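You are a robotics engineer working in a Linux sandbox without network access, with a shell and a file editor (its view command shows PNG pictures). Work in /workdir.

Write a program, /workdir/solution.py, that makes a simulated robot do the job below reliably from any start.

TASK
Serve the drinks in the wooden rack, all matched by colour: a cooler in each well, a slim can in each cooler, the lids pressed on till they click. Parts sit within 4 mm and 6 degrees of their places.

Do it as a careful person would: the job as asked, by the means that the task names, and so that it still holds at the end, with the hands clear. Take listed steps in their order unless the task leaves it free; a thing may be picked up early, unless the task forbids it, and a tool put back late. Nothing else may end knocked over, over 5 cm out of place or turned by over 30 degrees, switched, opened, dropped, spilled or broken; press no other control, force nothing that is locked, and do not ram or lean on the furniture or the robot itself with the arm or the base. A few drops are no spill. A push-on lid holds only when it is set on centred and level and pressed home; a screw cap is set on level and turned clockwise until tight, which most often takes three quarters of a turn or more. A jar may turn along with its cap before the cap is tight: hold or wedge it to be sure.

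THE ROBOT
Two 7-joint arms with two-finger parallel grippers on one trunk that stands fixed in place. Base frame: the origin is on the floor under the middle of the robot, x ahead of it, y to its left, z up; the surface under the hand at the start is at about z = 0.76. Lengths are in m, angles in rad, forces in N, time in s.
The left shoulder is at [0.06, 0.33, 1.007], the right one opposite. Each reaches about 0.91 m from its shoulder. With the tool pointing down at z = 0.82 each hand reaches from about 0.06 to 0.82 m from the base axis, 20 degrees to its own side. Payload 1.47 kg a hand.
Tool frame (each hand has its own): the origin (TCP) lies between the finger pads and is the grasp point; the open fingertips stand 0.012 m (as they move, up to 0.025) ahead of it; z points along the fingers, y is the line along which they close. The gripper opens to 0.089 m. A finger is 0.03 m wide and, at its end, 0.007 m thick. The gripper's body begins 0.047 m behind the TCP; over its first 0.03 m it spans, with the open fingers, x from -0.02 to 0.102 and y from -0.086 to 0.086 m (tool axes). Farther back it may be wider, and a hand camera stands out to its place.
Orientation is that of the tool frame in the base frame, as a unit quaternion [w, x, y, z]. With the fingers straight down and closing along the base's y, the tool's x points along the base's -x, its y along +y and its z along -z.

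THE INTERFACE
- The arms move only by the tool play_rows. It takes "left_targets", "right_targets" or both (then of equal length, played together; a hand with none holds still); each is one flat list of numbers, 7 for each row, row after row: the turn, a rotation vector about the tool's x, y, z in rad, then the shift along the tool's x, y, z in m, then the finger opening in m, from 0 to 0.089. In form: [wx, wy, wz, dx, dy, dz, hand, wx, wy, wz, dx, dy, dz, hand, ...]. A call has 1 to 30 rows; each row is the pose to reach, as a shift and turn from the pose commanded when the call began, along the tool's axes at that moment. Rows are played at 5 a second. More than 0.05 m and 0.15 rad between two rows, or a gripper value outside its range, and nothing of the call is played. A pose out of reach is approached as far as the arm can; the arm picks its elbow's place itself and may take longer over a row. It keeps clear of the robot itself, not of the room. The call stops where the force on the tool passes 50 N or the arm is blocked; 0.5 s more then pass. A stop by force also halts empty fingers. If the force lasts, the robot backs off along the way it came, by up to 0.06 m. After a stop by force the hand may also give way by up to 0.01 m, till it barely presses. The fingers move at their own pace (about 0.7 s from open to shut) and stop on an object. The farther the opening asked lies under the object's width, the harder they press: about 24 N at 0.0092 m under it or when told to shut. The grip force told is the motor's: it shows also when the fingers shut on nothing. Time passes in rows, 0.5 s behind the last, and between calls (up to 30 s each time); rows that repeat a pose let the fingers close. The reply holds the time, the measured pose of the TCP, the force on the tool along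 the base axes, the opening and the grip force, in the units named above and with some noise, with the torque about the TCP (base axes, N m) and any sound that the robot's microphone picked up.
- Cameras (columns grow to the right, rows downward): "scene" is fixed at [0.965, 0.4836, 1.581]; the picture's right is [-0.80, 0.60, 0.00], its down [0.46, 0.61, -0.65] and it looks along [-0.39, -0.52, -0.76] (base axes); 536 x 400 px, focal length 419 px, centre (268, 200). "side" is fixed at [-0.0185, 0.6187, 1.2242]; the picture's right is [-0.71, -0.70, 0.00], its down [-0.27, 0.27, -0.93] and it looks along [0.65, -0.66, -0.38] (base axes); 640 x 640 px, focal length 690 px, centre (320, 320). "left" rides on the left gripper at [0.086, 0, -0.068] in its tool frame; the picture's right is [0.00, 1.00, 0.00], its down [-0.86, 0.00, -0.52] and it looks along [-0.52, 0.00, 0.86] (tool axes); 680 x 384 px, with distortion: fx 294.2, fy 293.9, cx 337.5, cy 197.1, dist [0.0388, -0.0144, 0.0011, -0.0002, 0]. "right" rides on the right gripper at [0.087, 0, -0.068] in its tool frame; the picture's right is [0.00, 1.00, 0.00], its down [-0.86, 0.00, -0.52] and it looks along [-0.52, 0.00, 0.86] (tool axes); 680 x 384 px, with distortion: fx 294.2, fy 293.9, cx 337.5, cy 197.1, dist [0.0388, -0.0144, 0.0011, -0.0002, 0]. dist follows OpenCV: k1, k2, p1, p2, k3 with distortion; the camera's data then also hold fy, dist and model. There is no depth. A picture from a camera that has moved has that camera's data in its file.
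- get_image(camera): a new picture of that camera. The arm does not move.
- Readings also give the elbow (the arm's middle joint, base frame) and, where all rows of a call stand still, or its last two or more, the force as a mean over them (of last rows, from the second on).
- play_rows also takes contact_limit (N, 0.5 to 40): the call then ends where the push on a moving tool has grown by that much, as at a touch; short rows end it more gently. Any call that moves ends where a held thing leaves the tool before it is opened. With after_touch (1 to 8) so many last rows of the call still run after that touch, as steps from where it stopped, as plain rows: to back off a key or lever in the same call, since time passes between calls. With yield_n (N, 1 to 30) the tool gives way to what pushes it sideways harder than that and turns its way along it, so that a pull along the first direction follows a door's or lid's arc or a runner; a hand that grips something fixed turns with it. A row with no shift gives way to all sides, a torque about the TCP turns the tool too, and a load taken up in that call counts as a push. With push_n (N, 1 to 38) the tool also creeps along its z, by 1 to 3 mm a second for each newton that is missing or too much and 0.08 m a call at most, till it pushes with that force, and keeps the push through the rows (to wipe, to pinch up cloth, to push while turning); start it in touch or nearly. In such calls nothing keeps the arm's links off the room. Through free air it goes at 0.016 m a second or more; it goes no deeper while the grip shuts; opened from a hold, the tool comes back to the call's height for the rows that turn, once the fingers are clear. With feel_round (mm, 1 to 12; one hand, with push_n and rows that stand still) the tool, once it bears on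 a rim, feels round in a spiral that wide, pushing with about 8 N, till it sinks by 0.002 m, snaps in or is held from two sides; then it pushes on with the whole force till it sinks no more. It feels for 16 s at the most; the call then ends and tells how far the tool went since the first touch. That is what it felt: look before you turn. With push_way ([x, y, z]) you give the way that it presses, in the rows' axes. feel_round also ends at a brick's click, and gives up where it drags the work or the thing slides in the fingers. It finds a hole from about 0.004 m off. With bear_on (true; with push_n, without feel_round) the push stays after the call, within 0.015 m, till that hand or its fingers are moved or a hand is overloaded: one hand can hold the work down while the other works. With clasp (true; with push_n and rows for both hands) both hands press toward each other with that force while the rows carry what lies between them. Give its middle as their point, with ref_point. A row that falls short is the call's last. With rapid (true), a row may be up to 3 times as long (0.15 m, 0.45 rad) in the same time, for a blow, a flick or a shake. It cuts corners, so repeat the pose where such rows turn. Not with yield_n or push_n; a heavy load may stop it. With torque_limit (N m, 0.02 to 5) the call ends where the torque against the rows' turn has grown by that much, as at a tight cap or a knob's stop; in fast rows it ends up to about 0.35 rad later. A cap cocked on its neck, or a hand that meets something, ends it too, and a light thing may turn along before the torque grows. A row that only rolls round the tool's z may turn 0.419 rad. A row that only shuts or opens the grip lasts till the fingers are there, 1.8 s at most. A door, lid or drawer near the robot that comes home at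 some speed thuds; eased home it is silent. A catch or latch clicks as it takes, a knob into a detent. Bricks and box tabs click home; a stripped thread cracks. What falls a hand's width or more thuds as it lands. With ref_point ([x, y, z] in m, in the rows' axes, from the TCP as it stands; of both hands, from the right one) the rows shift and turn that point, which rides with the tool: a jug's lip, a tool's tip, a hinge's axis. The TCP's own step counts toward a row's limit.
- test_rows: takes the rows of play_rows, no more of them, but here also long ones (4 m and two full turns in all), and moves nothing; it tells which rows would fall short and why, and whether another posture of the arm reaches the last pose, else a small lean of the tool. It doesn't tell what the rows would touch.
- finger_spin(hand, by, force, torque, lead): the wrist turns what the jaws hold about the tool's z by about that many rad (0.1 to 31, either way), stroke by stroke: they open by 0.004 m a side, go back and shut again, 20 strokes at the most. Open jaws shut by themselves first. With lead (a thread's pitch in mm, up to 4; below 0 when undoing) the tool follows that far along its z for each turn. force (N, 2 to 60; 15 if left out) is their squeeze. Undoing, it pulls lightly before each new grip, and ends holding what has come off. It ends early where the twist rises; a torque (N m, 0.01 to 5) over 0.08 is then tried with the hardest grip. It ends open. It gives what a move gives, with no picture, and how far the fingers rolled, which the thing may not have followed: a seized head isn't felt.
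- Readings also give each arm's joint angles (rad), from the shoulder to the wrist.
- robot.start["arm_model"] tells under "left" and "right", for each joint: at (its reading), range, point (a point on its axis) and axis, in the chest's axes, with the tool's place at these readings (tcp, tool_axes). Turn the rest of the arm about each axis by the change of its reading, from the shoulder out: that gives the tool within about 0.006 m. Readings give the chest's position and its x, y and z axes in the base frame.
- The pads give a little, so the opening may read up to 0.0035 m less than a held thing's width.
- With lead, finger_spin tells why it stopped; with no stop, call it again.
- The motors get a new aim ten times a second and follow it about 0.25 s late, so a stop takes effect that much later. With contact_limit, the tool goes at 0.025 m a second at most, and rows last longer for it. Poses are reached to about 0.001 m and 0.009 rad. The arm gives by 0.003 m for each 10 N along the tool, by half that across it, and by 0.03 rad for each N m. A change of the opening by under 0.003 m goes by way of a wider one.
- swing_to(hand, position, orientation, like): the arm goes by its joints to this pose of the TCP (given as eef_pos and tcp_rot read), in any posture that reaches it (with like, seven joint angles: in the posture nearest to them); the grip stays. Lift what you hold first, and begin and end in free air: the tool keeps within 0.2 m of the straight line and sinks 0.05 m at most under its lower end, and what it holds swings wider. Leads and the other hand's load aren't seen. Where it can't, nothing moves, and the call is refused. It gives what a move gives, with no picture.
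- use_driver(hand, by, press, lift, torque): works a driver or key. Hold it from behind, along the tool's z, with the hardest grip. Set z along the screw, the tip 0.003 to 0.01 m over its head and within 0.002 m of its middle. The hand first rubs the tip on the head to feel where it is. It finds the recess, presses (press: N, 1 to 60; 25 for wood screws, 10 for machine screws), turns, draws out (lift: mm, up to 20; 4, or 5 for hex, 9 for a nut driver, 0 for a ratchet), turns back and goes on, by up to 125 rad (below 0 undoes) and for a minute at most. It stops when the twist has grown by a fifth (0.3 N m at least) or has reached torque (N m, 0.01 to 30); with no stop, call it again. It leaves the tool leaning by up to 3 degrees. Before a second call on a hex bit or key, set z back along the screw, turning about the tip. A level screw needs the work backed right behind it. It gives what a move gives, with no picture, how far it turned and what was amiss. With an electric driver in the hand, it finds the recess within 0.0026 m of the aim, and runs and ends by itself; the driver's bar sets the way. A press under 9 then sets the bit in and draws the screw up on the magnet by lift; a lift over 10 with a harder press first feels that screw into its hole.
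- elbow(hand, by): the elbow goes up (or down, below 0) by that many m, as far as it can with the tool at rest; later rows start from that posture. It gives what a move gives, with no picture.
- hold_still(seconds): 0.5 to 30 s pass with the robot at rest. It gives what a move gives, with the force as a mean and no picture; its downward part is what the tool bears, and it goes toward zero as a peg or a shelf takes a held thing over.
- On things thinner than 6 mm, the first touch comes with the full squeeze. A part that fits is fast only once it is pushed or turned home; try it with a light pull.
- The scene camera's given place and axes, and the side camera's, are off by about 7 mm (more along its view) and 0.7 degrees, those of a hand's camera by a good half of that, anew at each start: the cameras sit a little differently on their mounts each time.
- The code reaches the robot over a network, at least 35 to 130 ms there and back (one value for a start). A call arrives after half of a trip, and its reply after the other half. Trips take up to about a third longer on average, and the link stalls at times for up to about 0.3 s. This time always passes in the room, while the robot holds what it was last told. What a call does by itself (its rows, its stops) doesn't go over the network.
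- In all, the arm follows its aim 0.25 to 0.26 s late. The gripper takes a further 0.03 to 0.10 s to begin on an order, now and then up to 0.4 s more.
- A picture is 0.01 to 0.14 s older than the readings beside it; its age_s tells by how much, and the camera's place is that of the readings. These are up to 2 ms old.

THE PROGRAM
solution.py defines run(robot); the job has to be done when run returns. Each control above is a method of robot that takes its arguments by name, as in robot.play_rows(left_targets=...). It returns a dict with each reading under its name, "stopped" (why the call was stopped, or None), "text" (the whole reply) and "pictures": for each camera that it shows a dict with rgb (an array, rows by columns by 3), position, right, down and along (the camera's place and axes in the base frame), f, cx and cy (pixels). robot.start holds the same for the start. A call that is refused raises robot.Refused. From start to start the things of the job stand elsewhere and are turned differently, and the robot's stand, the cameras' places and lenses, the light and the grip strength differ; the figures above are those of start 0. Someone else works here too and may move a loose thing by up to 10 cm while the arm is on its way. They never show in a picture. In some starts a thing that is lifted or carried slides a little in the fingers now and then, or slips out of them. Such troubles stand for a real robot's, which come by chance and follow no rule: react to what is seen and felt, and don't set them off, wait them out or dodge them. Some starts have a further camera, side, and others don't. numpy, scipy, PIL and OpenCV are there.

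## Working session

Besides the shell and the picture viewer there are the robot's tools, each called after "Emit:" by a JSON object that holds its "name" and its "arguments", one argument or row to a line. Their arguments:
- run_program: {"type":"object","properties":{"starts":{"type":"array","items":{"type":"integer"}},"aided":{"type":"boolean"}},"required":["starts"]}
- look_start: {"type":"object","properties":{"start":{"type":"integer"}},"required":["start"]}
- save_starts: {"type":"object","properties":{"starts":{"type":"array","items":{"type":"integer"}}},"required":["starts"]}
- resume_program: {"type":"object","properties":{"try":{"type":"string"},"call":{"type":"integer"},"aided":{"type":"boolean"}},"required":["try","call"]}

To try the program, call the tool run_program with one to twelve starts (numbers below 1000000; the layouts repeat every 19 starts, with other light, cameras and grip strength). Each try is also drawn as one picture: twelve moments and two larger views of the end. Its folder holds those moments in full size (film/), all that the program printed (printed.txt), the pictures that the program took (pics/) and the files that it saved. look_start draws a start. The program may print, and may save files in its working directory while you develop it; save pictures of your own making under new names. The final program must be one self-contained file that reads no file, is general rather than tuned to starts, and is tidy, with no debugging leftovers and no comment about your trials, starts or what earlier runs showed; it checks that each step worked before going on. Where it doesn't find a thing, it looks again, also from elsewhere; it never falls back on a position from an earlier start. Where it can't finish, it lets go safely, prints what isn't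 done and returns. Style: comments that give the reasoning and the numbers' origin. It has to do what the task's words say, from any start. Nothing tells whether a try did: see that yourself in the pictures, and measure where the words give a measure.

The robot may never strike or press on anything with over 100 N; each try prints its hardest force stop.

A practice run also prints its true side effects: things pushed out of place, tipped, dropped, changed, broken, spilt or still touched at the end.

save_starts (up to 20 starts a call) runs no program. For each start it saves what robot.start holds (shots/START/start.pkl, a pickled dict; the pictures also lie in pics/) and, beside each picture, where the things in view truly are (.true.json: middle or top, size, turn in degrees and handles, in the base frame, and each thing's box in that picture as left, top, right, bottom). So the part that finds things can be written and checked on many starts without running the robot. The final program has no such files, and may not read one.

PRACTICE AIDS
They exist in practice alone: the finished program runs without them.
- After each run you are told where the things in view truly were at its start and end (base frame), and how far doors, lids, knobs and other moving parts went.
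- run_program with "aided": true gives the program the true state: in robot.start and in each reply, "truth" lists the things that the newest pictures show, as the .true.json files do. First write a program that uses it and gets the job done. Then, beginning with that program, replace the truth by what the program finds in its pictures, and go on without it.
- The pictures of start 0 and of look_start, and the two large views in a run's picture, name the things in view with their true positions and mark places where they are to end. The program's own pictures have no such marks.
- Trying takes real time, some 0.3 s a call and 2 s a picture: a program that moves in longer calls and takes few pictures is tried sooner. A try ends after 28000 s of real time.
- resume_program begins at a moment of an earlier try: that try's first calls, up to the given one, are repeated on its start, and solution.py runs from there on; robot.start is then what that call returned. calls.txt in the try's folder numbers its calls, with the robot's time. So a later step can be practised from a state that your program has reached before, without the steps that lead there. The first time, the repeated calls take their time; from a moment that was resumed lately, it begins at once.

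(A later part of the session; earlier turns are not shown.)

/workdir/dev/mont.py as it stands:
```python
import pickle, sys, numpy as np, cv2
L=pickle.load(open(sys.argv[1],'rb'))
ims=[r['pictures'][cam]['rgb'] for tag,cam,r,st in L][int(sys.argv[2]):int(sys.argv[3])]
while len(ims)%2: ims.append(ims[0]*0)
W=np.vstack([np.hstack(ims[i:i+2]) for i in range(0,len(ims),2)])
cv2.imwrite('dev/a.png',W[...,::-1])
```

View /workdir/dev/a.png

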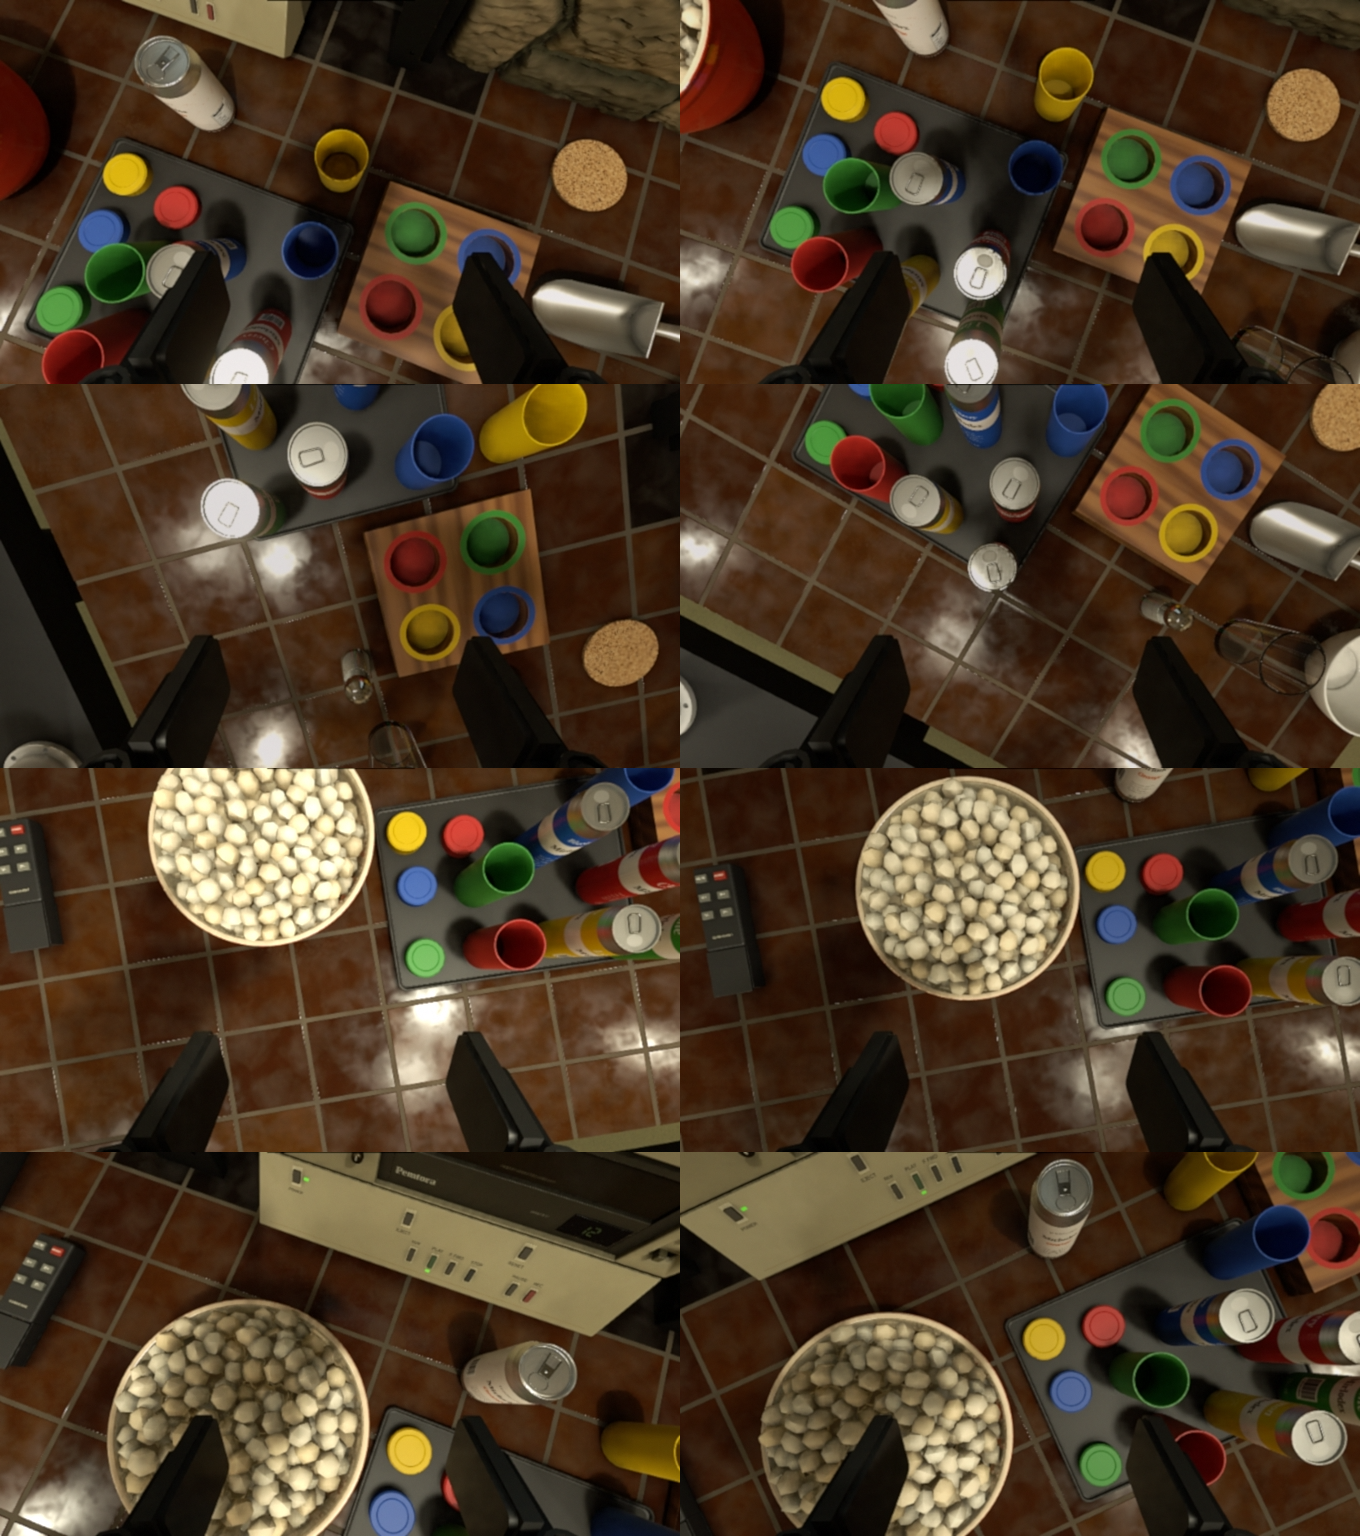

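```bash
cd /workdir; cat > dev/lib1.py <<'E'
import numpy as np, pickle
from scipy.spatial.transform import Rotation as Rot
np.set_printoptions(precision=2, suppress=True, linewidth=200)
UP=np.array([0,0,1.]); D=np.radians
def tool_rot(az, tilt):
    out=np.array([np.cos(az),np.sin(az),0.])
    z=np.sin(tilt)*out-np.cos(tilt)*UP; x=np.cos(tilt)*out+np.sin(tilt)*UP
    return np.column_stack([x,np.cross(z,x),z])
class Bot:
    def __init__(s,robot):
        s.r=robot; s.last=robot.start; s.grip={h:0.089 for h in('left','right')}; s.log=[]; s.f=open('log.txt','w')
        s.cmd={h:s.pose(h) for h in s.grip}
    def say(s,*a): print(*a,file=s.f,flush=True)
    def pose(s,h):
        q=s.last[h+'_tcp_rot']
        return np.array(s.last[h+'_eef_pos']),Rot.from_quat([q[1],q[2],q[3],q[0]]).as_matrix()
    def move(s,h,p,R=None,g=None,step=0.04,turn=0.13,hold=0,tag='',**kw):
        if g is not None: s.grip[h]=g
        p=np.array(p,float)
        R=s.cmd[h][1] if R is None else R
        while True:
            p0,R0=s.cmd[h]
            w=Rot.from_matrix(R0.T@R).as_rotvec(); d=R0.T@(p-p0)
            n=max(1,int(np.ceil(max(np.linalg.norm(d)/step,np.linalg.norm(w)/turn))))
            ks=(list(range(1,n+1))+[n]*hold)
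            rows=[list(w*k/n)+list(d*k/n)+[s.grip[h]] for k in ks[:30]]
            r=s.last=s.r.play_rows(**{h+'_targets':[float(v) for row in rows for v in row]},**kw)
            k=ks[:30][-1]/n
            s.cmd[h]=(p0+R0@d*k,R0@Rot.from_rotvec(w*k).as_matrix())
            pm,Rm=s.pose(h)
            extra=[l for l in r['text'].split('\n') if not l.startswith(('left_','right_','chest','time_s')) and 'allow a turn' not in l]
            s.say(tag,'t',r['time_s'],'p',pm*1000,'e',(pm-s.cmd[h][0])*1000,'w',Rot.from_matrix(Rm@s.cmd[h][1].T).as_rotvec()*1000,'F',r[h+'_force'],'M',r[h+'_moment'],'g',r[h+'_grip_width'],r[h+'_finger_force'],r['stopped'] or '',extra or '')
            if r['stopped'] or 'push_n' in kw or 'yield_n' in kw: s.cmd[h]=(pm,Rm)
            if len(ks)<=30 or r['stopped']: return r
    def pic(s,cam,tag=''):
        r=s.r.get_image(camera=cam)
        s.log.append((tag,cam,r,{k:v for k,v in s.last.items() if k not in('pictures',)}))
        return r
    def truth(s,r,name):
        return [t for t in r['truth'] if t['name']==name]
    def save(s): pickle.dump(s.log,open('log.pkl','wb'))
E
cat dev/lib1.py > solution.py; cat >> solution.py <<'E'
def run(robot):
    b=Bot(robot); h='right'
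    b.move(h,[0.45,-0.25,1.1],tool_rot(np.pi/2,0.0))
    R=tool_rot(D(20),D(22))
    b.move(h,[0.72,-0.1,1.02],R)
    for i in range(4): b.move(h,[0.72,-0.1,1.01-0.01*i],step=0.005,tag='down')
    for i in range(3): b.move(h,b.cmd[h][0],hold=3,tag='hold')
    for i in range(4): b.move(h,b.cmd[h][0]+[0.0005,0,0],hold=2,tag='x+')
    for i in range(4): b.move(h,b.cmd[h][0]+[0,0,-0.001],hold=2,tag='z-')
    b.pic(h,'rack')
    # cooler
    R=tool_rot(D(48),D(18)); ahead=0.008
    def tcp(c,R): return np.array(c)-ahead*R[:,2]
    b.move(h,tcp([0.747,0.025,0.93],R),R,0.08,hold=2); b.pic(h,'hover cooler')
    b.move(h,tcp([0.747,0.025,0.841],R),step=0.015,hold=2); b.pic(h,'at cooler')
    b.move(h,b.cmd[h][0],g=0.05,tag='close'); b.pic(h,'held cooler')
    b.move(h,tcp([0.747,0.025,0.90],R),step=0.015)
    R=tool_rot(D(21),D(18))
    W=np.array([0.697,-0.082,0]); 
    b.move(h,tcp(W+[-0.06,-0.02,0.99],R),R,hold=2); b.pic(h,'look well')
    z0=0.794+0.076
    for off in (0.0025,0.0015,0.0):
        b.move(h,tcp(W+[off,0,z0+0.015],R),hold=1)
        b.move(h,tcp(W+[off,0,z0+0.003],R),step=0.005,hold=1)
        r=b.move(h,tcp(W+[off,0,z0-0.01],R),step=0.001,contact_limit=4,tag=f'insert{off}')
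        if not r['stopped'] and off>0: continue
    r=b.move(h,tcp(W+[0,0,z0-0.04],R),step=0.002,contact_limit=5,tag='home')
    b.move(h,b.cmd[h][0],g=0.08,tag='open'); b.move(h,b.cmd[h][0]+[0,0,0.08],hold=2); r=b.pic(h,'placed cooler'); b.say(b.truth(r,'blue can cooler'))
    # can
    R=tool_rot(D(10),D(18))
    b.move(h,tcp([0.59,-0.057,0.96],R),R,0.08,hold=2); b.pic(h,'hover can')
    b.move(h,tcp([0.59,-0.057,0.869],R),step=0.015,hold=2); b.pic(h,'at can')
    b.move(h,b.cmd[h][0],g=0.04,tag='close'); b.pic(h,'held can')
    b.move(h,tcp([0.59,-0.057,1.0],R),step=0.02,hold=2,tag='lifted')
    R=tool_rot(D(21),D(18))
    b.move(h,tcp(W+[-0.07,-0.025,1.0],R),R,hold=2); b.pic(h,'look cooler')
    z0=0.858+0.109
    for off in (0.005,0.003,0.0):
        b.move(h,tcp(W+[off,0,z0+0.015],R),hold=1)
        b.move(h,tcp(W+[off,0,z0+0.003],R),step=0.005,hold=1)
        r=b.move(h,tcp(W+[off,0,z0-0.02],R),step=0.001,contact_limit=4,tag=f'insert{off}')
    r=b.move(h,tcp(W+[0,0,z0-0.095],R),step=0.003,contact_limit=6,tag='home')
    b.move(h,b.cmd[h][0],g=0.08,tag='open'); b.move(h,b.cmd[h][0]+[0,0,0.08],hold=2); r=b.pic(h,'placed can'); b.say(b.truth(r,'slim red can'),b.truth(r,'blue can cooler'))
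    b.pic('scene');b.pic('side')
    b.save()
E
```

```text
(no output)
```

Emit:
{"name": "run_program", "arguments": {
  "starts": [1],
  "aided": true
}}

```text
start 1: the program ran to its end; ended at 92 s after 64 calls; force stops 0; side effects: none; picture: runs/005_start1/film.png
truly, at the start (base frame, m): drinks rack middle [0.745, -0.13, 0.777], turned -90.0 degrees; red can cooler middle [0.563, 0.205, 0.809], turned -90.0 degrees; slim red can middle [0.59, -0.057, 0.827], turned -74.0 degrees; yellow can cooler middle [0.747, 0.115, 0.809], turned -90.0 degrees; slim yellow can middle [0.563, 0.115, 0.832], turned -96.0 degrees; green can cooler middle [0.655, 0.205, 0.809], turned -90.0 degrees; slim green can middle [0.563, 0.025, 0.832], turned -82.0 degrees; blue can cooler middle [0.747, 0.025, 0.809], turned -90.0 degrees; slim blue can middle [0.655, 0.115, 0.832], turned -68.0 degrees; red can lid middle [0.747, 0.205, 0.773], turned -90.0 degrees; yellow can lid middle [0.747, 0.295, 0.773], turned -90.0 degrees; green can lid middle [0.563, 0.295, 0.773], turned -90.0 degrees; blue can lid middle [0.655, 0.295, 0.773], turned -90.0 degrees; salt shaker middle [0.59, -0.21, 0.804], turned -90.0 degrees; tumbler middle [0.61, -0.35, 0.806], turned -90.0 degrees; serving tray middle [0.655, 0.16, 0.764], turned -90.0 degrees
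truly, at the end (base frame, m): drinks rack middle [0.745, -0.13, 0.777], turned -90.0 degrees; red can cooler middle [0.563, 0.205, 0.809], turned -90.0 degrees; slim red can middle [0.696, -0.082, 0.846], turned -62.0 degrees; yellow can cooler middle [0.747, 0.115, 0.809], turned -90.0 degrees; slim yellow can middle [0.563, 0.115, 0.832], turned -96.0 degrees; green can cooler middle [0.655, 0.205, 0.809], turned -90.0 degrees; slim green can middle [0.563, 0.025, 0.832], turned -82.0 degrees; blue can cooler middle [0.696, -0.082, 0.818], turned -103.0 degrees; slim blue can middle [0.655, 0.115, 0.832], turned -68.0 degrees; red can lid middle [0.747, 0.205, 0.773], turned -90.0 degrees; yellow can lid middle [0.747, 0.295, 0.773], turned -90.0 degrees; green can lid middle [0.563, 0.295, 0.773], turned -90.0 degrees; blue can lid middle [0.655, 0.295, 0.773], turned -90.0 degrees; salt shaker middle [0.59, -0.21, 0.804], turned -90.0 degrees; serving tray middle [0.655, 0.16, 0.764], turned -90.0 degrees; tumbler middle [0.61, -0.35, 0.806], turned -90.0 degrees
```

```bash
cd /workdir; cut -c1-260 runs/005_start1/log.txt; python3 dev/mont.py runs/005_start1/log.pkl 1 11
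```

```text
 t 3.2 p [ 448.6 -249.7 1101.8] e [-1.4  0.3  1.8] w [ 1.41 -1.41 -0.  ] F [-0.2, 0.0, -0.4] M [0.0, -0.01, -0.02] g 0.0888 0.0  
 t 5.8 p [ 720.5 -101.  1020.5] e [ 0.5 -1.   0.5] w [-0.41  6.23 -5.05] F [-0.7, 0.2, 0.5] M [0.01, 0.02, 0.0] g 0.0888 0.0  
down t 7.1 p [ 719.9 -100.1 1010.5] e [-0.1 -0.1  0.5] w [-0.76  3.79 -0.91] F [-0.5, 0.3, 1.0] M [0.03, 0.06, 0.04] g 0.0888 0.1  
down t 8.3 p [ 719.4 -100.3  999.5] e [-0.6 -0.3 -0.5] w [-0.76  3.79 -0.91] F [-0.6, 0.0, -1.1] M [0.0, -0.04, 0.01] g 0.0888 0.1  
down t 9.5 p [ 719.9 -100.3  990.5] e [-0.1 -0.3  0.5] w [-0.76  3.79 -0.91] F [-0.3, 0.4, 0.7] M [-0.02, 0.0, 0.01] g 0.0888 0.0  
down t 10.7 p [ 721.  -100.   979.2] e [ 1.   0.  -0.8] w [-0.76  3.79 -0.91] F [-0.5, 0.7, 0.3] M [0.0, 0.0, -0.02] g 0.0888 0.1  
hold t 12.2 p [ 720.9 -100.   979.5] e [ 0.9  0.  -0.5] w [-0.76  3.79 -0.91] F [0.7, -0.2, 0.1] M [0.02, -0.01, -0.01] g 0.0888 0.1  
hold t 13.6 p [ 720.9 -100.   979.4] e [ 0.9  0.  -0.6] w [-0.76  3.79 -0.91] F [-0.3, 0.3, -0.6] M [0.04, 0.02, -0.03] g 0.0888 0.0  
hold t 15.0 p [ 720.9 -100.   979.4] e [ 0.9  0.  -0.6] w [-0.76  3.79 -0.91] F [-0.2, 0.0, -0.1] M [-0.02, 0.0, 0.01] g 0.0888 0.1  
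x+ t 16.2 p [ 720.9 -100.   979.4] e [ 0.4  0.  -0.6] w [-0.76  3.79 -0.91] F [0.5, -0.2, 0.0] M [0.0, -0.01, -0.01] g 0.0888 0.0  
x+ t 17.4 p [ 721.9 -100.2  979.3] e [ 0.9 -0.2 -0.7] w [-0.76  3.79 -0.91] F [0.2, 1.0, -0.2] M [-0.01, -0.03, 0.03] g 0.0888 0.1  
x+ t 18.7 p [721.8 -99.2 979.4] e [ 0.3  0.8 -0.6] w [-0.76  3.79 -0.91] F [-0.4, -0.1, -0.5] M [0.0, -0.01, 0.0] g 0.0888 0.0  
x+ t 19.9 p [ 722.  -100.4  980.3] e [ 0.  -0.4  0.3] w [-0.76  3.79 -0.91] F [-1.2, 0.3, -0.3] M [0.0, 0.0, 0.01] g 0.0888 0.1  
z- t 21.1 p [ 722.1 -100.2  979.2] e [ 0.1 -0.2  0.2] w [-0.76  3.79 -0.91] F [0.3, 0.2, 0.3] M [0.03, -0.02, 0.0] g 0.0888 0.0  
z- t 22.3 p [723.2 -99.9 978.4] e [1.2 0.1 0.4] w [-0.76  3.79 -0.91] F [-0.6, -0.3, -0.3] M [0.0, 0.01, 0.01] g 0.0888 0.0  
z- t 23.6 p [723.  -99.9 977.2] e [1.  0.1 0.2] w [-0.76  3.79 -0.91] F [0.0, 0.7, -0.8] M [0.02, -0.01, 0.0] g 0.0888 0.0  
z- t 24.8 p [722.7 -99.  976.2] e [0.7 1.  0.2] w [-0.76  3.79 -0.91] F [0.7, 0.2, 0.7] M [-0.01, 0.03, 0.04] g 0.0888 0.0  
 t 26.7 p [745.5  21.2 935.6] e [ 0.15 -1.96 -2.01] w [ 0.06  2.23 -1.66] F [-0.2, -0.2, 0.7] M [0.0, 0.0, -0.01] g 0.0798 0.1  
 t 29.1 p [745.1  23.3 848.2] e [-0.25  0.14 -0.41] w [ 1.06  4.84 -1.24] F [-0.4, 0.4, 0.5] M [0.01, -0.03, 0.03] g 0.0798 0.1  
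close t 30.5 p [745.2  23.4 848.5] e [-0.15  0.24 -0.11] w [ 0.06  2.23 -1.66] F [-0.3, 0.4, -0.9] M [0.01, -0.05, 0.0] g 0.0591 23.7  
 t 32.1 p [745.3  23.3 906.1] e [-0.05  0.14 -1.51] w [-0.74  4.04 -1.53] F [0.1, 0.4, -1.2] M [-0.01, -0.01, 0.02] g 0.0591 23.2  
 t 34.1 p [ 634.5 -101.1  998.4] e [-0.19  1.79  0.79] w [-3.52  0.94  1.59] F [0.0, 0.2, -1.6] M [0.01, -0.01, 0.01] g 0.0591 23.7  
 t 35.9 p [697.5 -85.2 893. ] e [ 0.31 -2.31  0.39] w [-3.16 -1.01  1.54] F [-0.3, -0.4, -0.3] M [0.02, 0.0, -0.02] g 0.0591 23.4  
 t 37.3 p [698.9 -83.  881. ] e [ 1.71 -0.11  0.39] w [-3.16 -1.01  1.54] F [0.0, 0.5, -0.1] M [0.03, 0.04, -0.02] g 0.0591 23.9  
insert0.0025 t 39.8 p [696.6 -82.7 875.9] e [-0.59  0.19  8.29] w [-3.52  0.94  1.59] F [-1.1, 0.6, 0.4] M [-0.01, 0.03, 0.03] g 0.0591 23.1 stopped in row 9 (right hand): the force on the tool changed by as much as was asked; the commanded pose now lies on th
 t 40.8 p [696.6 -84.7 892. ] e [ 0.41 -1.81 -0.61] w [0. 0. 0.] F [-0.2, -0.1, 0.3] M [0.0, 0.0, -0.01] g 0.0591 23.3  
 t 42.3 p [696.9 -83.1 880. ] e [ 0.71 -0.21 -0.61] w [0. 0. 0.] F [0.2, 0.3, -0.2] M [-0.03, -0.03, 0.0] g 0.0591 23.3  
insert0.0015 t 44.7 p [696.2 -82.  875.6] e [0.01 0.89 7.99] w [0. 0. 0.] F [-0.3, -0.1, 0.6] M [0.0, 0.01, -0.01] g 0.0591 23.8 stopped in row 9 (right hand): the force on the tool changed by as much as was asked; the commanded pose now lies on the row's line
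 t 45.7 p [696.1 -84.  892.5] e [ 1.41 -1.11 -0.11] w [0. 0. 0.] F [-0.1, 0.7, 0.2] M [-0.01, -0.03, 0.0] g 0.0591 23.5  
 t 47.1 p [695.7 -83.8 881.3] e [ 1.01 -0.91  0.69] w [ 0.36 -1.94 -0.05] F [-0.2, -0.4, -0.2] M [0.0, 0.02, 0.01] g 0.0591 23.3  
insert0.0 t 50.3 p [695.6 -83.8 873.5] e [ 0.91 -0.91  5.89] w [ 0.36 -1.94 -0.05] F [0.2, -0.2, 1.2] M [0.03, -0.01, 0.03] g 0.0591 23.8 stopped in row 13 (right hand): the force on the tool changed by as much as was asked; the commanded pose now lies on the 
home t 51.6 p [695.6 -83.3 873.4] e [ 0.91 -0.41 35.79] w [0. 0. 0.] F [0.9, -0.5, 0.1] M [-0.01, 0.0, 0.0] g 0.0591 23.7 stopped in row 3 (right hand): the force on the tool changed by as much as was asked; the commanded pose now lies on the row's line, as fa
open t 52.6 p [695.6 -83.3 873.4] e [0. 0. 0.] w [0. 0. 0.] F [0.4, -0.3, 0.6] M [0.01, -0.01, 0.01] g 0.0803 0.0  
 t 54.0 p [698.  -83.1 952.4] e [ 2.4  0.2 -1. ] w [0. 0. 0.] F [-0.3, -0.1, 0.1] M [0.01, -0.01, -0.04] g 0.0803 0.0  
[{'name': 'blue can cooler', 'centre': [0.697, -0.082, 0.818], 'size': [0.061, 0.061, 0.088], 'yaw': -104.0, 'tilt': 0, 'foot_top_z': [0.774, 0.862]}]
 t 55.8 p [587.5 -56.9 966.9] e [-0.07  0.53 -0.71] w [ 5.33  0.17 -3.38] F [-0.7, 0.6, -0.2] M [-0.01, -0.04, -0.01] g 0.0803 0.0  
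 t 58.4 p [586.6 -57.8 877.8] e [-0.97 -0.37  1.19] w [ 5.16  2.14 -3.35] F [-0.3, -0.6, 0.1] M [0.02, -0.03, -0.03] g 0.0803 0.0  
close t 59.7 p [586.7 -57.8 878. ] e [-0.87 -0.37  1.39] w [ 5.33  0.17 -3.38] F [-0.2, -0.8, 1.0] M [0.01, -0.02, -0.02] g 0.0524 28.1  
lifted t 62.3 p [ 586.5  -56.9 1007.6] e [-1.07  0.53 -0.01] w [ 5.16  2.14 -3.35] F [0.4, -0.4, -3.3] M [-0.03, 0.06, 0.0] g 0.0524 27.9  
 t 63.7 p [ 623.9 -106.1 1008.5] e [-0.79  1.79  0.89] w [ 2.   -2.06 -3.73] F [0.1, 0.1, -3.0] M [0.05, 0.04, -0.01] g 0.0524 27.5  
 t 65.2 p [700.8 -84.1 989.6] e [ 1.11 -1.21 -0.01] w [ 2.   -2.06 -3.73] F [0.2, -0.3, -2.6] M [-0.02, 0.02, 0.0] g 0.0524 28.3  
 t 66.7 p [700.3 -84.4 979.8] e [ 0.61 -1.51  2.19] w [ 2.36 -4.   -3.79] F [-0.4, -0.1, -0.3] M [0.01, -0.02, -0.01] g 0.0524 27.7  
insert0.005 t 68.3 p [700.8 -84.1 979.7] e [ 1.11 -1.21 25.09] w [ 0.42 -4.36 -4.1 ] F [-1.0, -1.3, -0.9] M [-0.13, -0.01, 0.0] g 0.0524 27.9 stopped in row 5 (right hand): the force on the tool changed by as much as was asked; the commanded pose now lies on t
 t 69.3 p [697.3 -83.  988.9] e [-0.39 -0.11 -0.71] w [1.94 0.36 0.31] F [-1.1, -0.5, -3.5] M [-0.01, 0.02, 0.02] g 0.0524 27.8  
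 t 70.7 p [697.6 -82.9 977.7] e [-0.09 -0.01  0.09] w [1.94 0.36 0.31] F [0.0, 0.1, -2.6] M [0.02, 0.01, -0.01] g 0.0524 28.2  
insert0.003 t 76.2 p [696.1 -83.  954.5] e [-1.59 -0.11 -0.11] w [1.94 0.36 0.31] F [-0.2, -0.1, -2.1] M [0.0, 0.01, -0.03] g 0.0524 27.9  
 t 77.4 p [693.2 -81.9 990.4] e [-1.49  0.99  0.79] w [1.94 0.36 0.31] F [0.0, 0.0, -3.2] M [0.02, 0.01, -0.01] g 0.0524 28.7  
 t 78.8 p [693.5 -82.7 976.3] e [-1.19  0.19 -1.31] w [1.94 0.36 0.31] F [1.0, 0.4, -1.8] M [-0.01, 0.0, 0.03] g 0.0524 27.4  
insert0.0 t 84.2 p [693.4 -83.7 954.9] e [-1.29 -0.81  0.29] w [1.94 0.36 0.31] F [-0.6, -0.2, -3.2] M [-0.01, -0.05, 0.03] g 0.0524 27.4  
home t 89.3 p [692.4 -83.3 897.1] e [-2.29 -0.41 17.49] w [1.94 0.36 0.31] F [-0.1, 1.1, -0.9] M [0.0, -0.04, -0.01] g 0.0524 28.1 stopped in row 22 (right hand): the force on the tool changed by as much as was asked; the commanded pose now lies on the row's l
open t 90.6 p [692.4 -83.3 897.2] e [0.  0.  0.1] w [0. 0. 0.] F [0.5, 0.4, -0.8] M [-0.01, 0.04, 0.0] g 0.0801 0.0  
 t 92.0 p [693.3 -81.1 978.6] e [0.9 2.2 1.5] w [-0.77  4.19 -0.24] F [0.6, 0.3, 0.2] M [0.0, 0.0, 0.02] g 0.0801 0.0  
[{'name': 'slim red can', 'centre': [0.696, -0.082, 0.846], 'size': [0.053, 0.053, 0.134], 'yaw': -62.0, 'tilt': 0, 'foot_top_z': [0.779, 0.913]}] [{'name': 'blue can cooler', 'centre': [0.696, -0.082, 0.818], 'size': [0.061, 0.061, 0.088], 'yaw': -103.0, 'til
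```

View /workdir/dev/a.png

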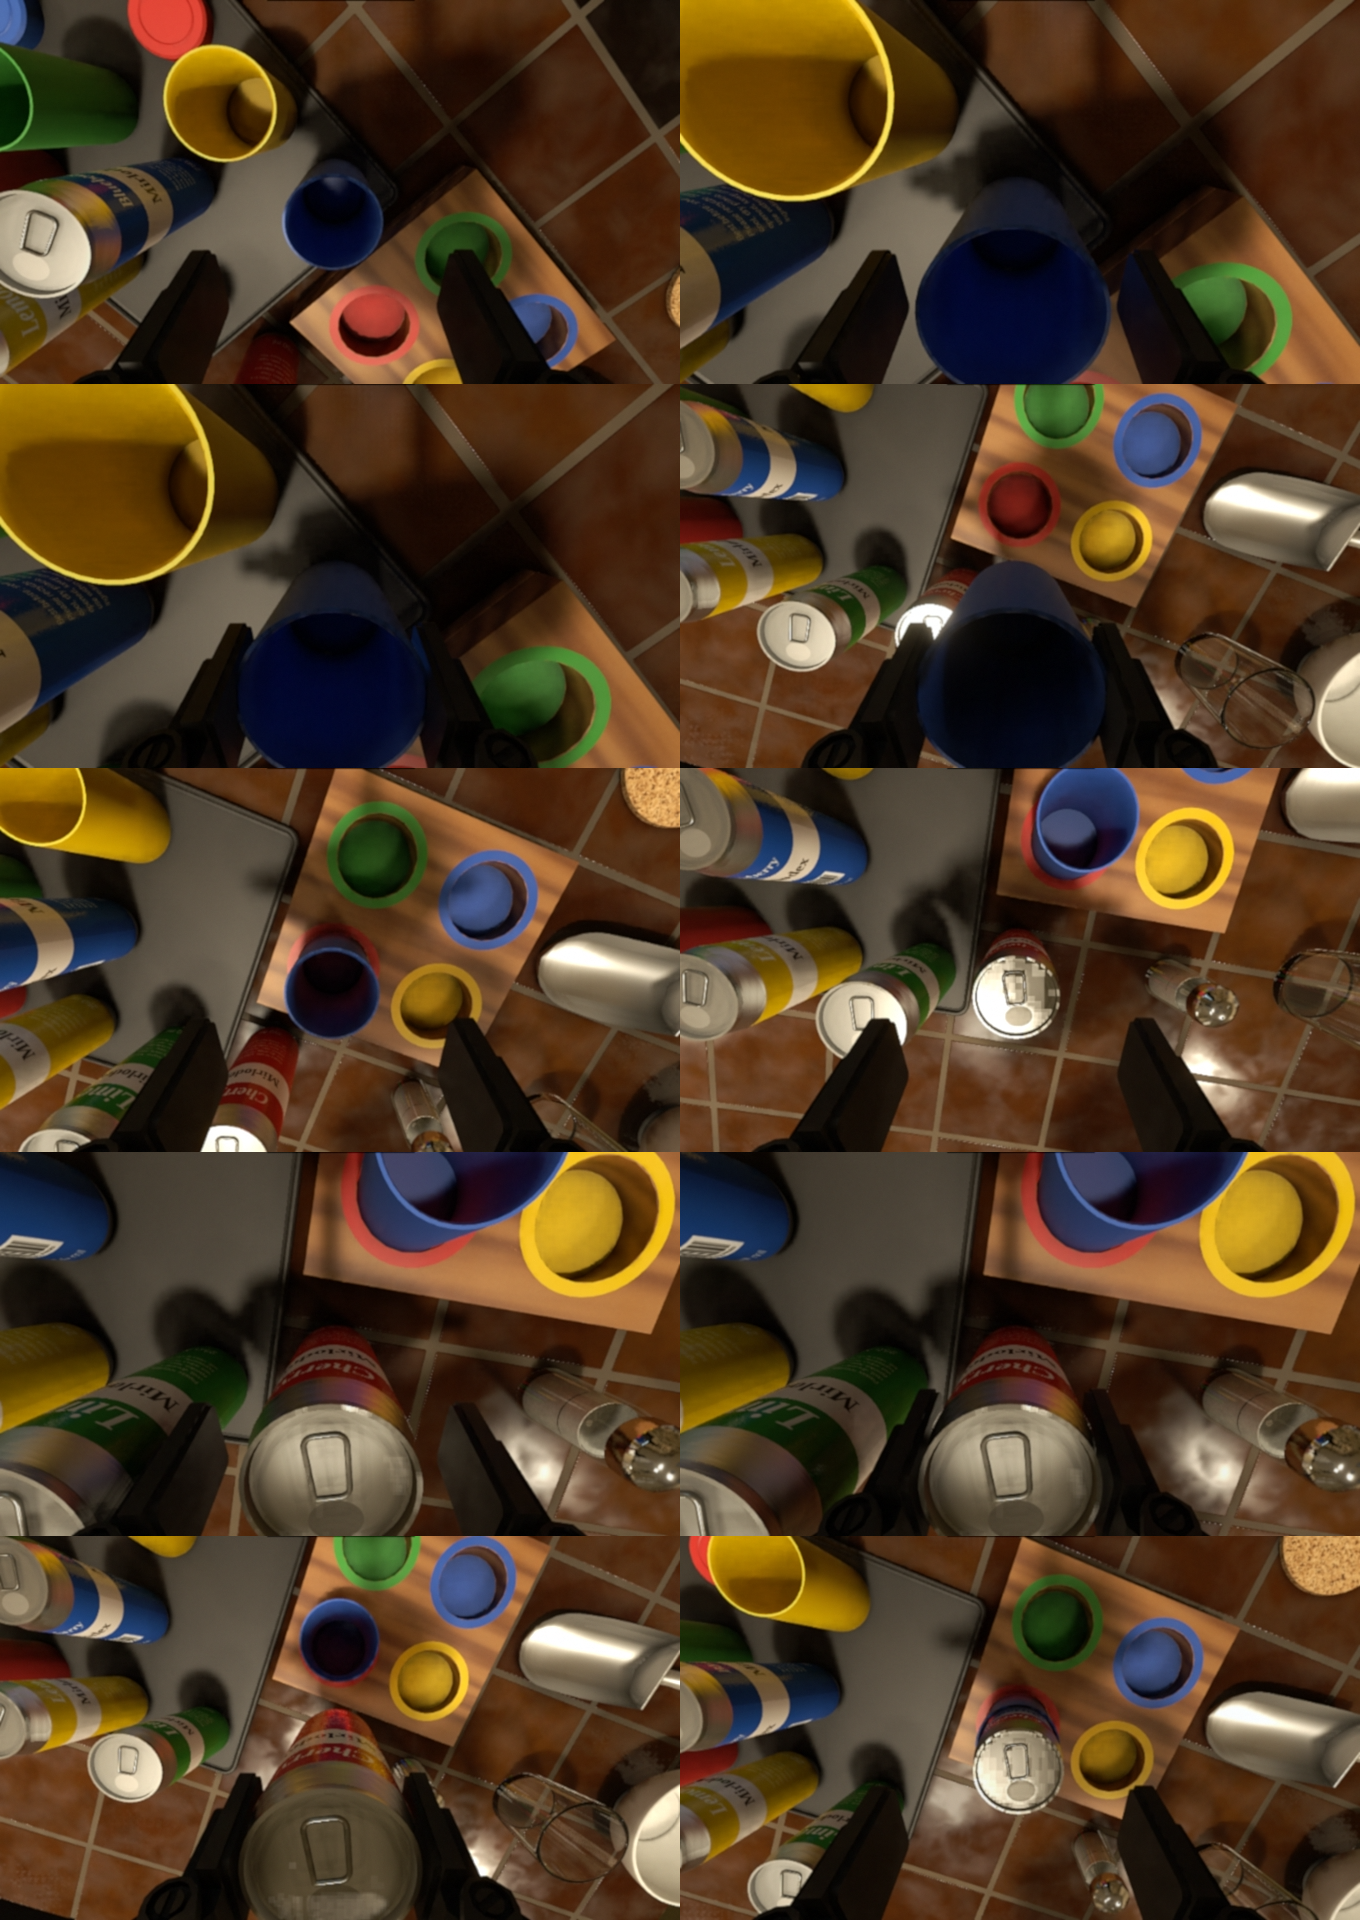

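```bash
cd /workdir; grep -o "the force on the tool changed.*" runs/005_start1/printed.txt | head -1; python3 - <<'E'
import pickle
L=pickle.load(open('runs/005_start1/log.pkl','rb'))
print([l[3]['stopped'] for l in L])
E
grep -m1 insert0.0025 runs/005_start1/log.txt | cut -c130-; tail -3 runs/005_start1/calls.txt
cat dev/lib1.py > solution.py; cat >> solution.py <<'E'
def run(robot):
    b=Bot(robot); 
    b.move('right',[0.42,-0.36,1.12],tool_rot(0.2,0.2))
    h='left'
    b.move(h,[0.45,0.4,1.1],tool_rot(-np.pi/2,0.0))
    R=tool_rot(D(-45),D(20))
    b.move(h,[0.655,0.295,0.92],R,0.076,hold=2); b.pic(h,'hover lid')
    b.move(h,[0.655,0.295,0.80],step=0.02)
    b.move(h,[0.655,0.295,0.792],step=0.003,hold=2,contact_limit=5); b.pic(h,'at lid')
    b.move(h,b.cmd[h][0],g=0.045,tag='close'); b.pic(h,'held lid')
    b.move(h,[0.655,0.295,0.97],step=0.02)
    R=tool_rot(D(-33),D(20))
    W=np.array([0.696,-0.082,0]); 
    b.move(h,W+[-0.06,0.04,0.98],R,hold=2); b.pic(h,'look can')
    z0=0.913+0.027
    for off in (0.004,0.002,0.0):
        b.move(h,W+[off,0,z0+0.012],hold=1)
        b.move(h,W+[off,0,z0+0.003],step=0.005,hold=1)
        r=b.move(h,W+[off,0,z0-0.02],step=0.001,contact_limit=3,tag=f'lid{off}')
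        r=b.pic(h,'lid touch'); b.say(b.truth(r,'blue can lid'))
    for lim in (6,10,15):
        r=b.move(h,b.cmd[h][0]-[0,0,0.015],step=0.001,contact_limit=lim,tag=f'press{lim}')
        r=b.pic(h,'lid press'); b.say(b.truth(r,'blue can lid'))
    b.move(h,b.cmd[h][0],g=0.08,tag='open'); b.move(h,b.cmd[h][0]+[0,0,0.06],hold=2); r=b.pic(h,'placed lid'); b.say(b.truth(r,'slim red can'),b.truth(r,'blue can lid'))
    b.move(h,b.cmd[h][0],g=0.0,tag='shut')
    low=0.0243*R[:,2]-0.015*R[:,0]
    b.move(h,W+[0,0,0.93]-low)
    for lim in (5,15,25,35):
        r=b.move(h,b.cmd[h][0]-[0,0,0.028],step=0.001,contact_limit=lim,tag=f'push{lim}')
        r=b.pic('scene','lid press'); b.say(b.truth(r,'blue can lid'))
    b.move(h,b.cmd[h][0]+[0,0,0.06],g=0.089,hold=2); r=b.pic(h,'pressed lid'); b.say(b.truth(r,'slim red can'),b.truth(r,'blue can lid'))
    b.save()
E
```

```text
[None, None, None, None, None, None, None, None, None, None, None, None, None]
0.0591 23.1 stopped in row 9 (right hand): the force on the tool changed by as much as was asked; the commanded pose now lies on the row's line, as far along as the tool got ["stopped in row 9 (right hand): the force on the tool changed by as much as was asked; the commanded pose now lies on the row's line, as far along as the tool got"]
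62 92.1 s get_image
63 92.2 s get_image
64 92.4 s get_image
```

Emit:
{"name": "resume_program", "arguments": {
  "try": "runs/005_start1",
  "call": 62,
  "aided": true
}}

```text
start 1: the program ran to its end; ended at 162 s after 45 calls; force stops 0; side effects: none; picture: runs/006_start1/film.png
truly, at the start (base frame, m): drinks rack middle [0.745, -0.13, 0.777], turned -90.0 degrees; red can cooler middle [0.563, 0.205, 0.809], turned -90.0 degrees; slim red can middle [0.59, -0.057, 0.827], turned -74.0 degrees; yellow can cooler middle [0.747, 0.115, 0.809], turned -90.0 degrees; slim yellow can middle [0.563, 0.115, 0.832], turned -96.0 degrees; green can cooler middle [0.655, 0.205, 0.809], turned -90.0 degrees; slim green can middle [0.563, 0.025, 0.832], turned -82.0 degrees; blue can cooler middle [0.747, 0.025, 0.809], turned -90.0 degrees; slim blue can middle [0.655, 0.115, 0.832], turned -68.0 degrees; red can lid middle [0.747, 0.205, 0.773], turned -90.0 degrees; yellow can lid middle [0.747, 0.295, 0.773], turned -90.0 degrees; green can lid middle [0.563, 0.295, 0.773], turned -90.0 degrees; blue can lid middle [0.655, 0.295, 0.773], turned -90.0 degrees; salt shaker middle [0.59, -0.21, 0.804], turned -90.0 degrees; tumbler middle [0.61, -0.35, 0.806], turned -90.0 degrees; serving tray middle [0.655, 0.16, 0.764], turned -90.0 degrees
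truly, at the end (base frame, m): drinks rack middle [0.745, -0.13, 0.777], turned -90.0 degrees; red can cooler middle [0.563, 0.205, 0.809], turned -90.0 degrees; slim red can middle [0.696, -0.082, 0.846], turned -62.0 degrees; yellow can cooler middle [0.747, 0.115, 0.809], turned -90.0 degrees; slim yellow can middle [0.563, 0.115, 0.832], turned -96.0 degrees; green can cooler middle [0.655, 0.205, 0.809], turned -90.0 degrees; slim green can middle [0.563, 0.025, 0.832], turned -82.0 degrees; blue can cooler middle [0.696, -0.082, 0.818], turned -103.0 degrees; slim blue can middle [0.655, 0.115, 0.832], turned -68.0 degrees; red can lid middle [0.747, 0.205, 0.773], turned -90.0 degrees; yellow can lid middle [0.747, 0.295, 0.773], turned -90.0 degrees; green can lid middle [0.563, 0.295, 0.773], turned -90.0 degrees; blue can lid middle [0.655, 0.295, 0.773], turned -90.0 degrees; tumbler middle [0.61, -0.35, 0.806], turned -90.0 degrees; salt shaker middle [0.59, -0.21, 0.804], turned -90.0 degrees; cereal bowl middle [0.65, -0.49, 0.794], turned -90.0 degrees
```

```bash
cd /workdir; cat > dev/lg.sh <<'E'
sed -e "s/stopped in row \([0-9]*\) ([a-z]* hand): the force on the tool changed by as much as was asked; the commanded pose now lies on the row's line, as far along as the tool got/TOUCH\1/g" -e "s/'size': \[[^]]*\], //g" $1 | cut -c1-${2:-260}
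E
sh dev/lg.sh runs/006_start1/log.txt;  python3 dev/mont.py runs/006_start1/log.pkl 0 6
```

```text
 t 95.0 p [ 419.4 -362.1 1115.1] e [-0.6 -2.1 -4.9] w [ 1.85 -1.15  3.5 ] F [0.6, 0.0, 0.0] M [-0.01, 0.0, 0.01] g 0.0887 0.1  
 t 98.9 p [ 435.2  427.4 1103.5] e [-14.8  27.4   3.5] w [   0.      0.   -184.14] F [-0.3, 0.7, 0.3] M [-0.02, 0.0, -0.02] g 0.0885 0.0  ["left hand out of reach, approached as far as the arm can: row 12 (row 12: the arm would meet the robot's body; short by 
 t 100.9 p [ 436.7  426.5 1101.8] e [-218.3  131.5  181.8] w [ 346.95  107.03 -962.14] F [0.1, -0.8, 0.7] M [0.03, 0.02, -0.03] g 0.0762 0.1  ["left hand out of reach, approached as far as the arm can: row 1 (row 1: the arm would meet the robot's body; short b
 t 102.9 p [ 440.3  460.8 1006.3] e [-214.7  165.8  206.3] w [ 345.62  110.19 -959.86] F [0.6, -1.3, 0.9] M [-0.02, 0.03, 0.01] g 0.0762 0.0  ["left hand out of reach, approached as far as the arm can: row 6 (row 6: the arm would meet the robot's body; short b
 t 103.9 p [ 440.4  460.7 1006.7] e [-214.6  165.7  214.7] w [ 346.72  107.49 -959.35] F [0.2, 0.2, -1.3] M [-0.02, -0.04, -0.01] g 0.0762 0.1  ["left hand out of reach, approached as far as the arm can: row 2 (row 2: the arm would meet the robot's body; short
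close t 105.1 p [ 440.4  460.6 1006.7] e [-214.6  165.6  214.7] w [ 346.72  107.49 -959.35] F [-0.1, 0.5, -0.5] M [-0.01, 0.01, -0.02] g 0.0447 0.1  
 t 107.0 p [ 434.7  421.9 1111.7] e [-220.3  126.9  141.7] w [ 346.95  107.03 -962.14] F [0.0, -0.1, 0.6] M [-0.01, 0.02, -0.02] g 0.0447 0.0  ["left hand out of reach, approached as far as the arm can: row 6 (row 6: the arm would meet the robot's body; short 
 t 108.8 p [ 246.   319.7 1067. ] e [-390.   361.7   87. ] w [  345.38   113.55 -1034.05] F [-0.2, 0.3, 0.1] M [0.0, -0.01, -0.01] g 0.0447 0.1  ["left hand out of reach, approached as far as the arm can: row 6 (row 6: the arm would meet the robot's body; shor
 t 110.7 p [ 249.2  270.4 1025.1] e [-450.8  352.4   73.1] w [  339.26   121.88 -1035.95] F [-0.6, 0.3, 0.3] M [0.03, -0.04, 0.0] g 0.0447 0.0  ["left hand out of reach, approached as far as the arm can: row 3 (row 3: the arm would meet the robot's body; short
 t 111.5 p [ 249.3  270.7 1025.3] e [-450.7  352.7   82.3] w [  339.26   121.88 -1035.95] F [-0.1, -0.5, -0.4] M [0.0, 0.0, 0.0] g 0.0447 0.0  ["left hand out of reach, approached as far as the arm can: row 1 (row 1: the arm would meet the robot's body; short 
lid0.004 t 113.4 p [ 249.3  270.7 1025.3] e [-450.7  352.7  105.3] w [  339.26   121.88 -1035.95] F [0.4, 0.7, -0.8] M [-0.03, 0.01, -0.01] g 0.0447 0.2  ["left hand out of reach, approached as far as the arm can: row 6 (row 6: the arm would meet the robot's b
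[{'name': 'blue can lid', 'centre': [0.655, 0.295, 0.773], 'yaw': -90.0, 'tilt': 0, 'foot_top_z': [0.765, 0.781]}]
 t 114.5 p [ 247.4  260.3 1056.4] e [-450.6  342.3  104.4] w [  341.86   123.29 -1035.79] F [0.0, 0.8, 0.1] M [0.01, 0.01, 0.01] g 0.0447 0.0  
 t 115.7 p [ 247.6  264.4 1047. ] e [-450.4  346.4  104. ] w [  339.26   121.88 -1035.95] F [-0.2, 0.2, 1.0] M [-0.01, 0.02, -0.02] g 0.0447 0.1  
lid0.002 t 121.2 p [ 247.8  273.1 1025.9] e [-450.2  355.1  105.9] w [  339.26   121.88 -1035.95] F [0.5, -0.2, 0.3] M [0.0, 0.02, 0.02] g 0.0447 0.0  
[{'name': 'blue can lid', 'centre': [0.655, 0.295, 0.773], 'yaw': -90.0, 'tilt': 0, 'foot_top_z': [0.765, 0.781]}]
 t 122.3 p [ 244.2  265.1 1056.8] e [-451.8  347.1  104.8] w [  339.26   121.88 -1035.95] F [-1.2, -0.1, -0.5] M [0.0, 0.0, 0.0] g 0.0447 0.0  
 t 123.5 p [ 245.9  268.2 1048.2] e [-450.1  350.2  105.2] w [  339.26   121.88 -1035.95] F [0.6, 0.0, 0.9] M [-0.02, 0.0, -0.03] g 0.0447 0.1  
lid0.0 t 128.9 p [ 247.2  274.5 1026.2] e [-448.8  356.5  106.2] w [  339.26   121.88 -1035.95] F [-0.2, -0.1, -0.7] M [-0.01, -0.01, 0.02] g 0.0447 0.1  
[{'name': 'blue can lid', 'centre': [0.655, 0.295, 0.773], 'yaw': -90.0, 'tilt': 0, 'foot_top_z': [0.765, 0.781]}]
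press6 t 130.7 p [ 248.   274.9 1025.2] e [-448.   356.9  120.2] w [  339.26   121.88 -1035.95] F [0.4, 0.1, 0.1] M [0.0, 0.03, 0.01] g 0.0447 0.1  ["left hand out of reach, approached as far as the arm can: row 5 (row 5: the arm would meet the robot's body; s
[{'name': 'blue can lid', 'centre': [0.655, 0.295, 0.773], 'yaw': -90.0, 'tilt': 0, 'foot_top_z': [0.765, 0.781]}]
press10 t 132.3 p [ 248.   274.9 1025.2] e [-448.   356.9  135.2] w [  339.26   121.88 -1035.95] F [0.0, -0.8, 0.1] M [0.01, -0.02, -0.03] g 0.0447 0.1  ["left hand out of reach, approached as far as the arm can: row 4 (row 4: the arm would meet the robot's bo
[{'name': 'blue can lid', 'centre': [0.655, 0.295, 0.773], 'yaw': -90.0, 'tilt': 0, 'foot_top_z': [0.765, 0.781]}]
press15 t 134.0 p [ 248.   274.9 1025.2] e [-448.   356.9  150.2] w [  339.26   121.88 -1035.95] F [-0.5, 0.4, -0.3] M [0.02, -0.05, 0.01] g 0.0447 0.0  ["left hand out of reach, approached as far as the arm can: row 5 (row 5: the arm would meet the robot's bo
[{'name': 'blue can lid', 'centre': [0.655, 0.295, 0.773], 'yaw': -90.0, 'tilt': 0, 'foot_top_z': [0.765, 0.781]}]
open t 135.4 p [ 248.2  274.7 1025.2] e [-447.8  356.7  150.2] w [  339.26   121.88 -1035.95] F [1.4, -0.9, 1.3] M [-0.01, -0.01, 0.03] g 0.0799 0.1  
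 t 136.8 p [ 242.9  257.2 1083.3] e [-453.1  339.2  148.3] w [  339.26   121.88 -1035.95] F [0.2, 1.3, 0.5] M [-0.04, 0.03, 0.0] g 0.0799 0.2  
[{'name': 'slim red can', 'centre': [0.696, -0.082, 0.846], 'yaw': -62.0, 'tilt': 0, 'foot_top_z': [0.779, 0.913]}] [{'name': 'blue can lid', 'centre': [0.655, 0.295, 0.773], 'yaw': -90.0, 'tilt': 0, 'foot_top_z': [0.765, 0.781]}]
shut t 138.3 p [ 242.8  256.5 1083. ] e [-453.2  338.5  148. ] w [  339.88   123.87 -1036.13] F [-0.3, -0.1, 0.9] M [-0.01, 0.05, -0.04] g 0.0 15.7  
 t 139.2 p [ 241.9  241.9 1101.7] e [-458.95  327.05  143.74] w [  339.88   123.87 -1036.13] F [0.3, -0.3, -1.2] M [0.03, 0.01, 0.01] g 0.0 15.8  
push5 t 145.6 p [ 243.2  251.  1074.5] e [-457.65  336.15  144.54] w [  339.26   121.88 -1035.95] F [0.7, 0.0, 0.1] M [0.01, 0.01, 0.03] g 0.0 16.1  
[{'name': 'blue can lid', 'centre': [0.655, 0.295, 0.773], 'yaw': -90.0, 'tilt': 0, 'foot_top_z': [0.765, 0.781]}]
push15 t 152.1 p [ 245.3  260.1 1048. ] e [-455.55  345.25  146.04] w [  339.26   121.88 -1035.95] F [0.0, -0.2, -0.5] M [0.0, 0.01, 0.01] g 0.0 16.2  
[{'name': 'blue can lid', 'centre': [0.655, 0.295, 0.773], 'yaw': -90.0, 'tilt': 0, 'foot_top_z': [0.765, 0.781]}]
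push25 t 158.7 p [ 246.8  270.1 1022.4] e [-454.05  355.25  148.44] w [  339.26   121.88 -1035.95] F [0.7, 0.4, 0.4] M [0.0, -0.01, 0.0] g 0.0 16.0  
[{'name': 'blue can lid', 'centre': [0.655, 0.295, 0.773], 'yaw': -90.0, 'tilt': 0, 'foot_top_z': [0.765, 0.781]}]
push35 t 160.7 p [ 246.6  270.4 1019.6] e [-454.25  355.55  173.64] w [  341.86   123.29 -1035.79] F [-0.2, -0.3, -1.2] M [0.01, -0.01, -0.01] g 0.0 15.5  ["left hand out of reach, approached as far as the arm can: row 6 (row 6: the arm would meet the robot's 
[{'name': 'blue can lid', 'centre': [0.655, 0.295, 0.773], 'yaw': -90.0, 'tilt': 0, 'foot_top_z': [0.765, 0.781]}]
 t 162.2 p [ 243.3  249.1 1074.5] e [-457.55  334.25  168.54] w [  341.86   123.29 -1035.79] F [-0.6, 0.4, -0.1] M [-0.01, -0.01, 0.03] g 0.089 0.0  
[{'name': 'slim red can', 'centre': [0.696, -0.082, 0.846], 'yaw': -62.0, 'tilt': 0, 'foot_top_z': [0.779, 0.913]}] [{'name': 'blue can lid', 'centre': [0.655, 0.295, 0.773], 'yaw': -90.0, 'tilt': 0, 'foot_top_z': [0.765, 0.781]}]
```

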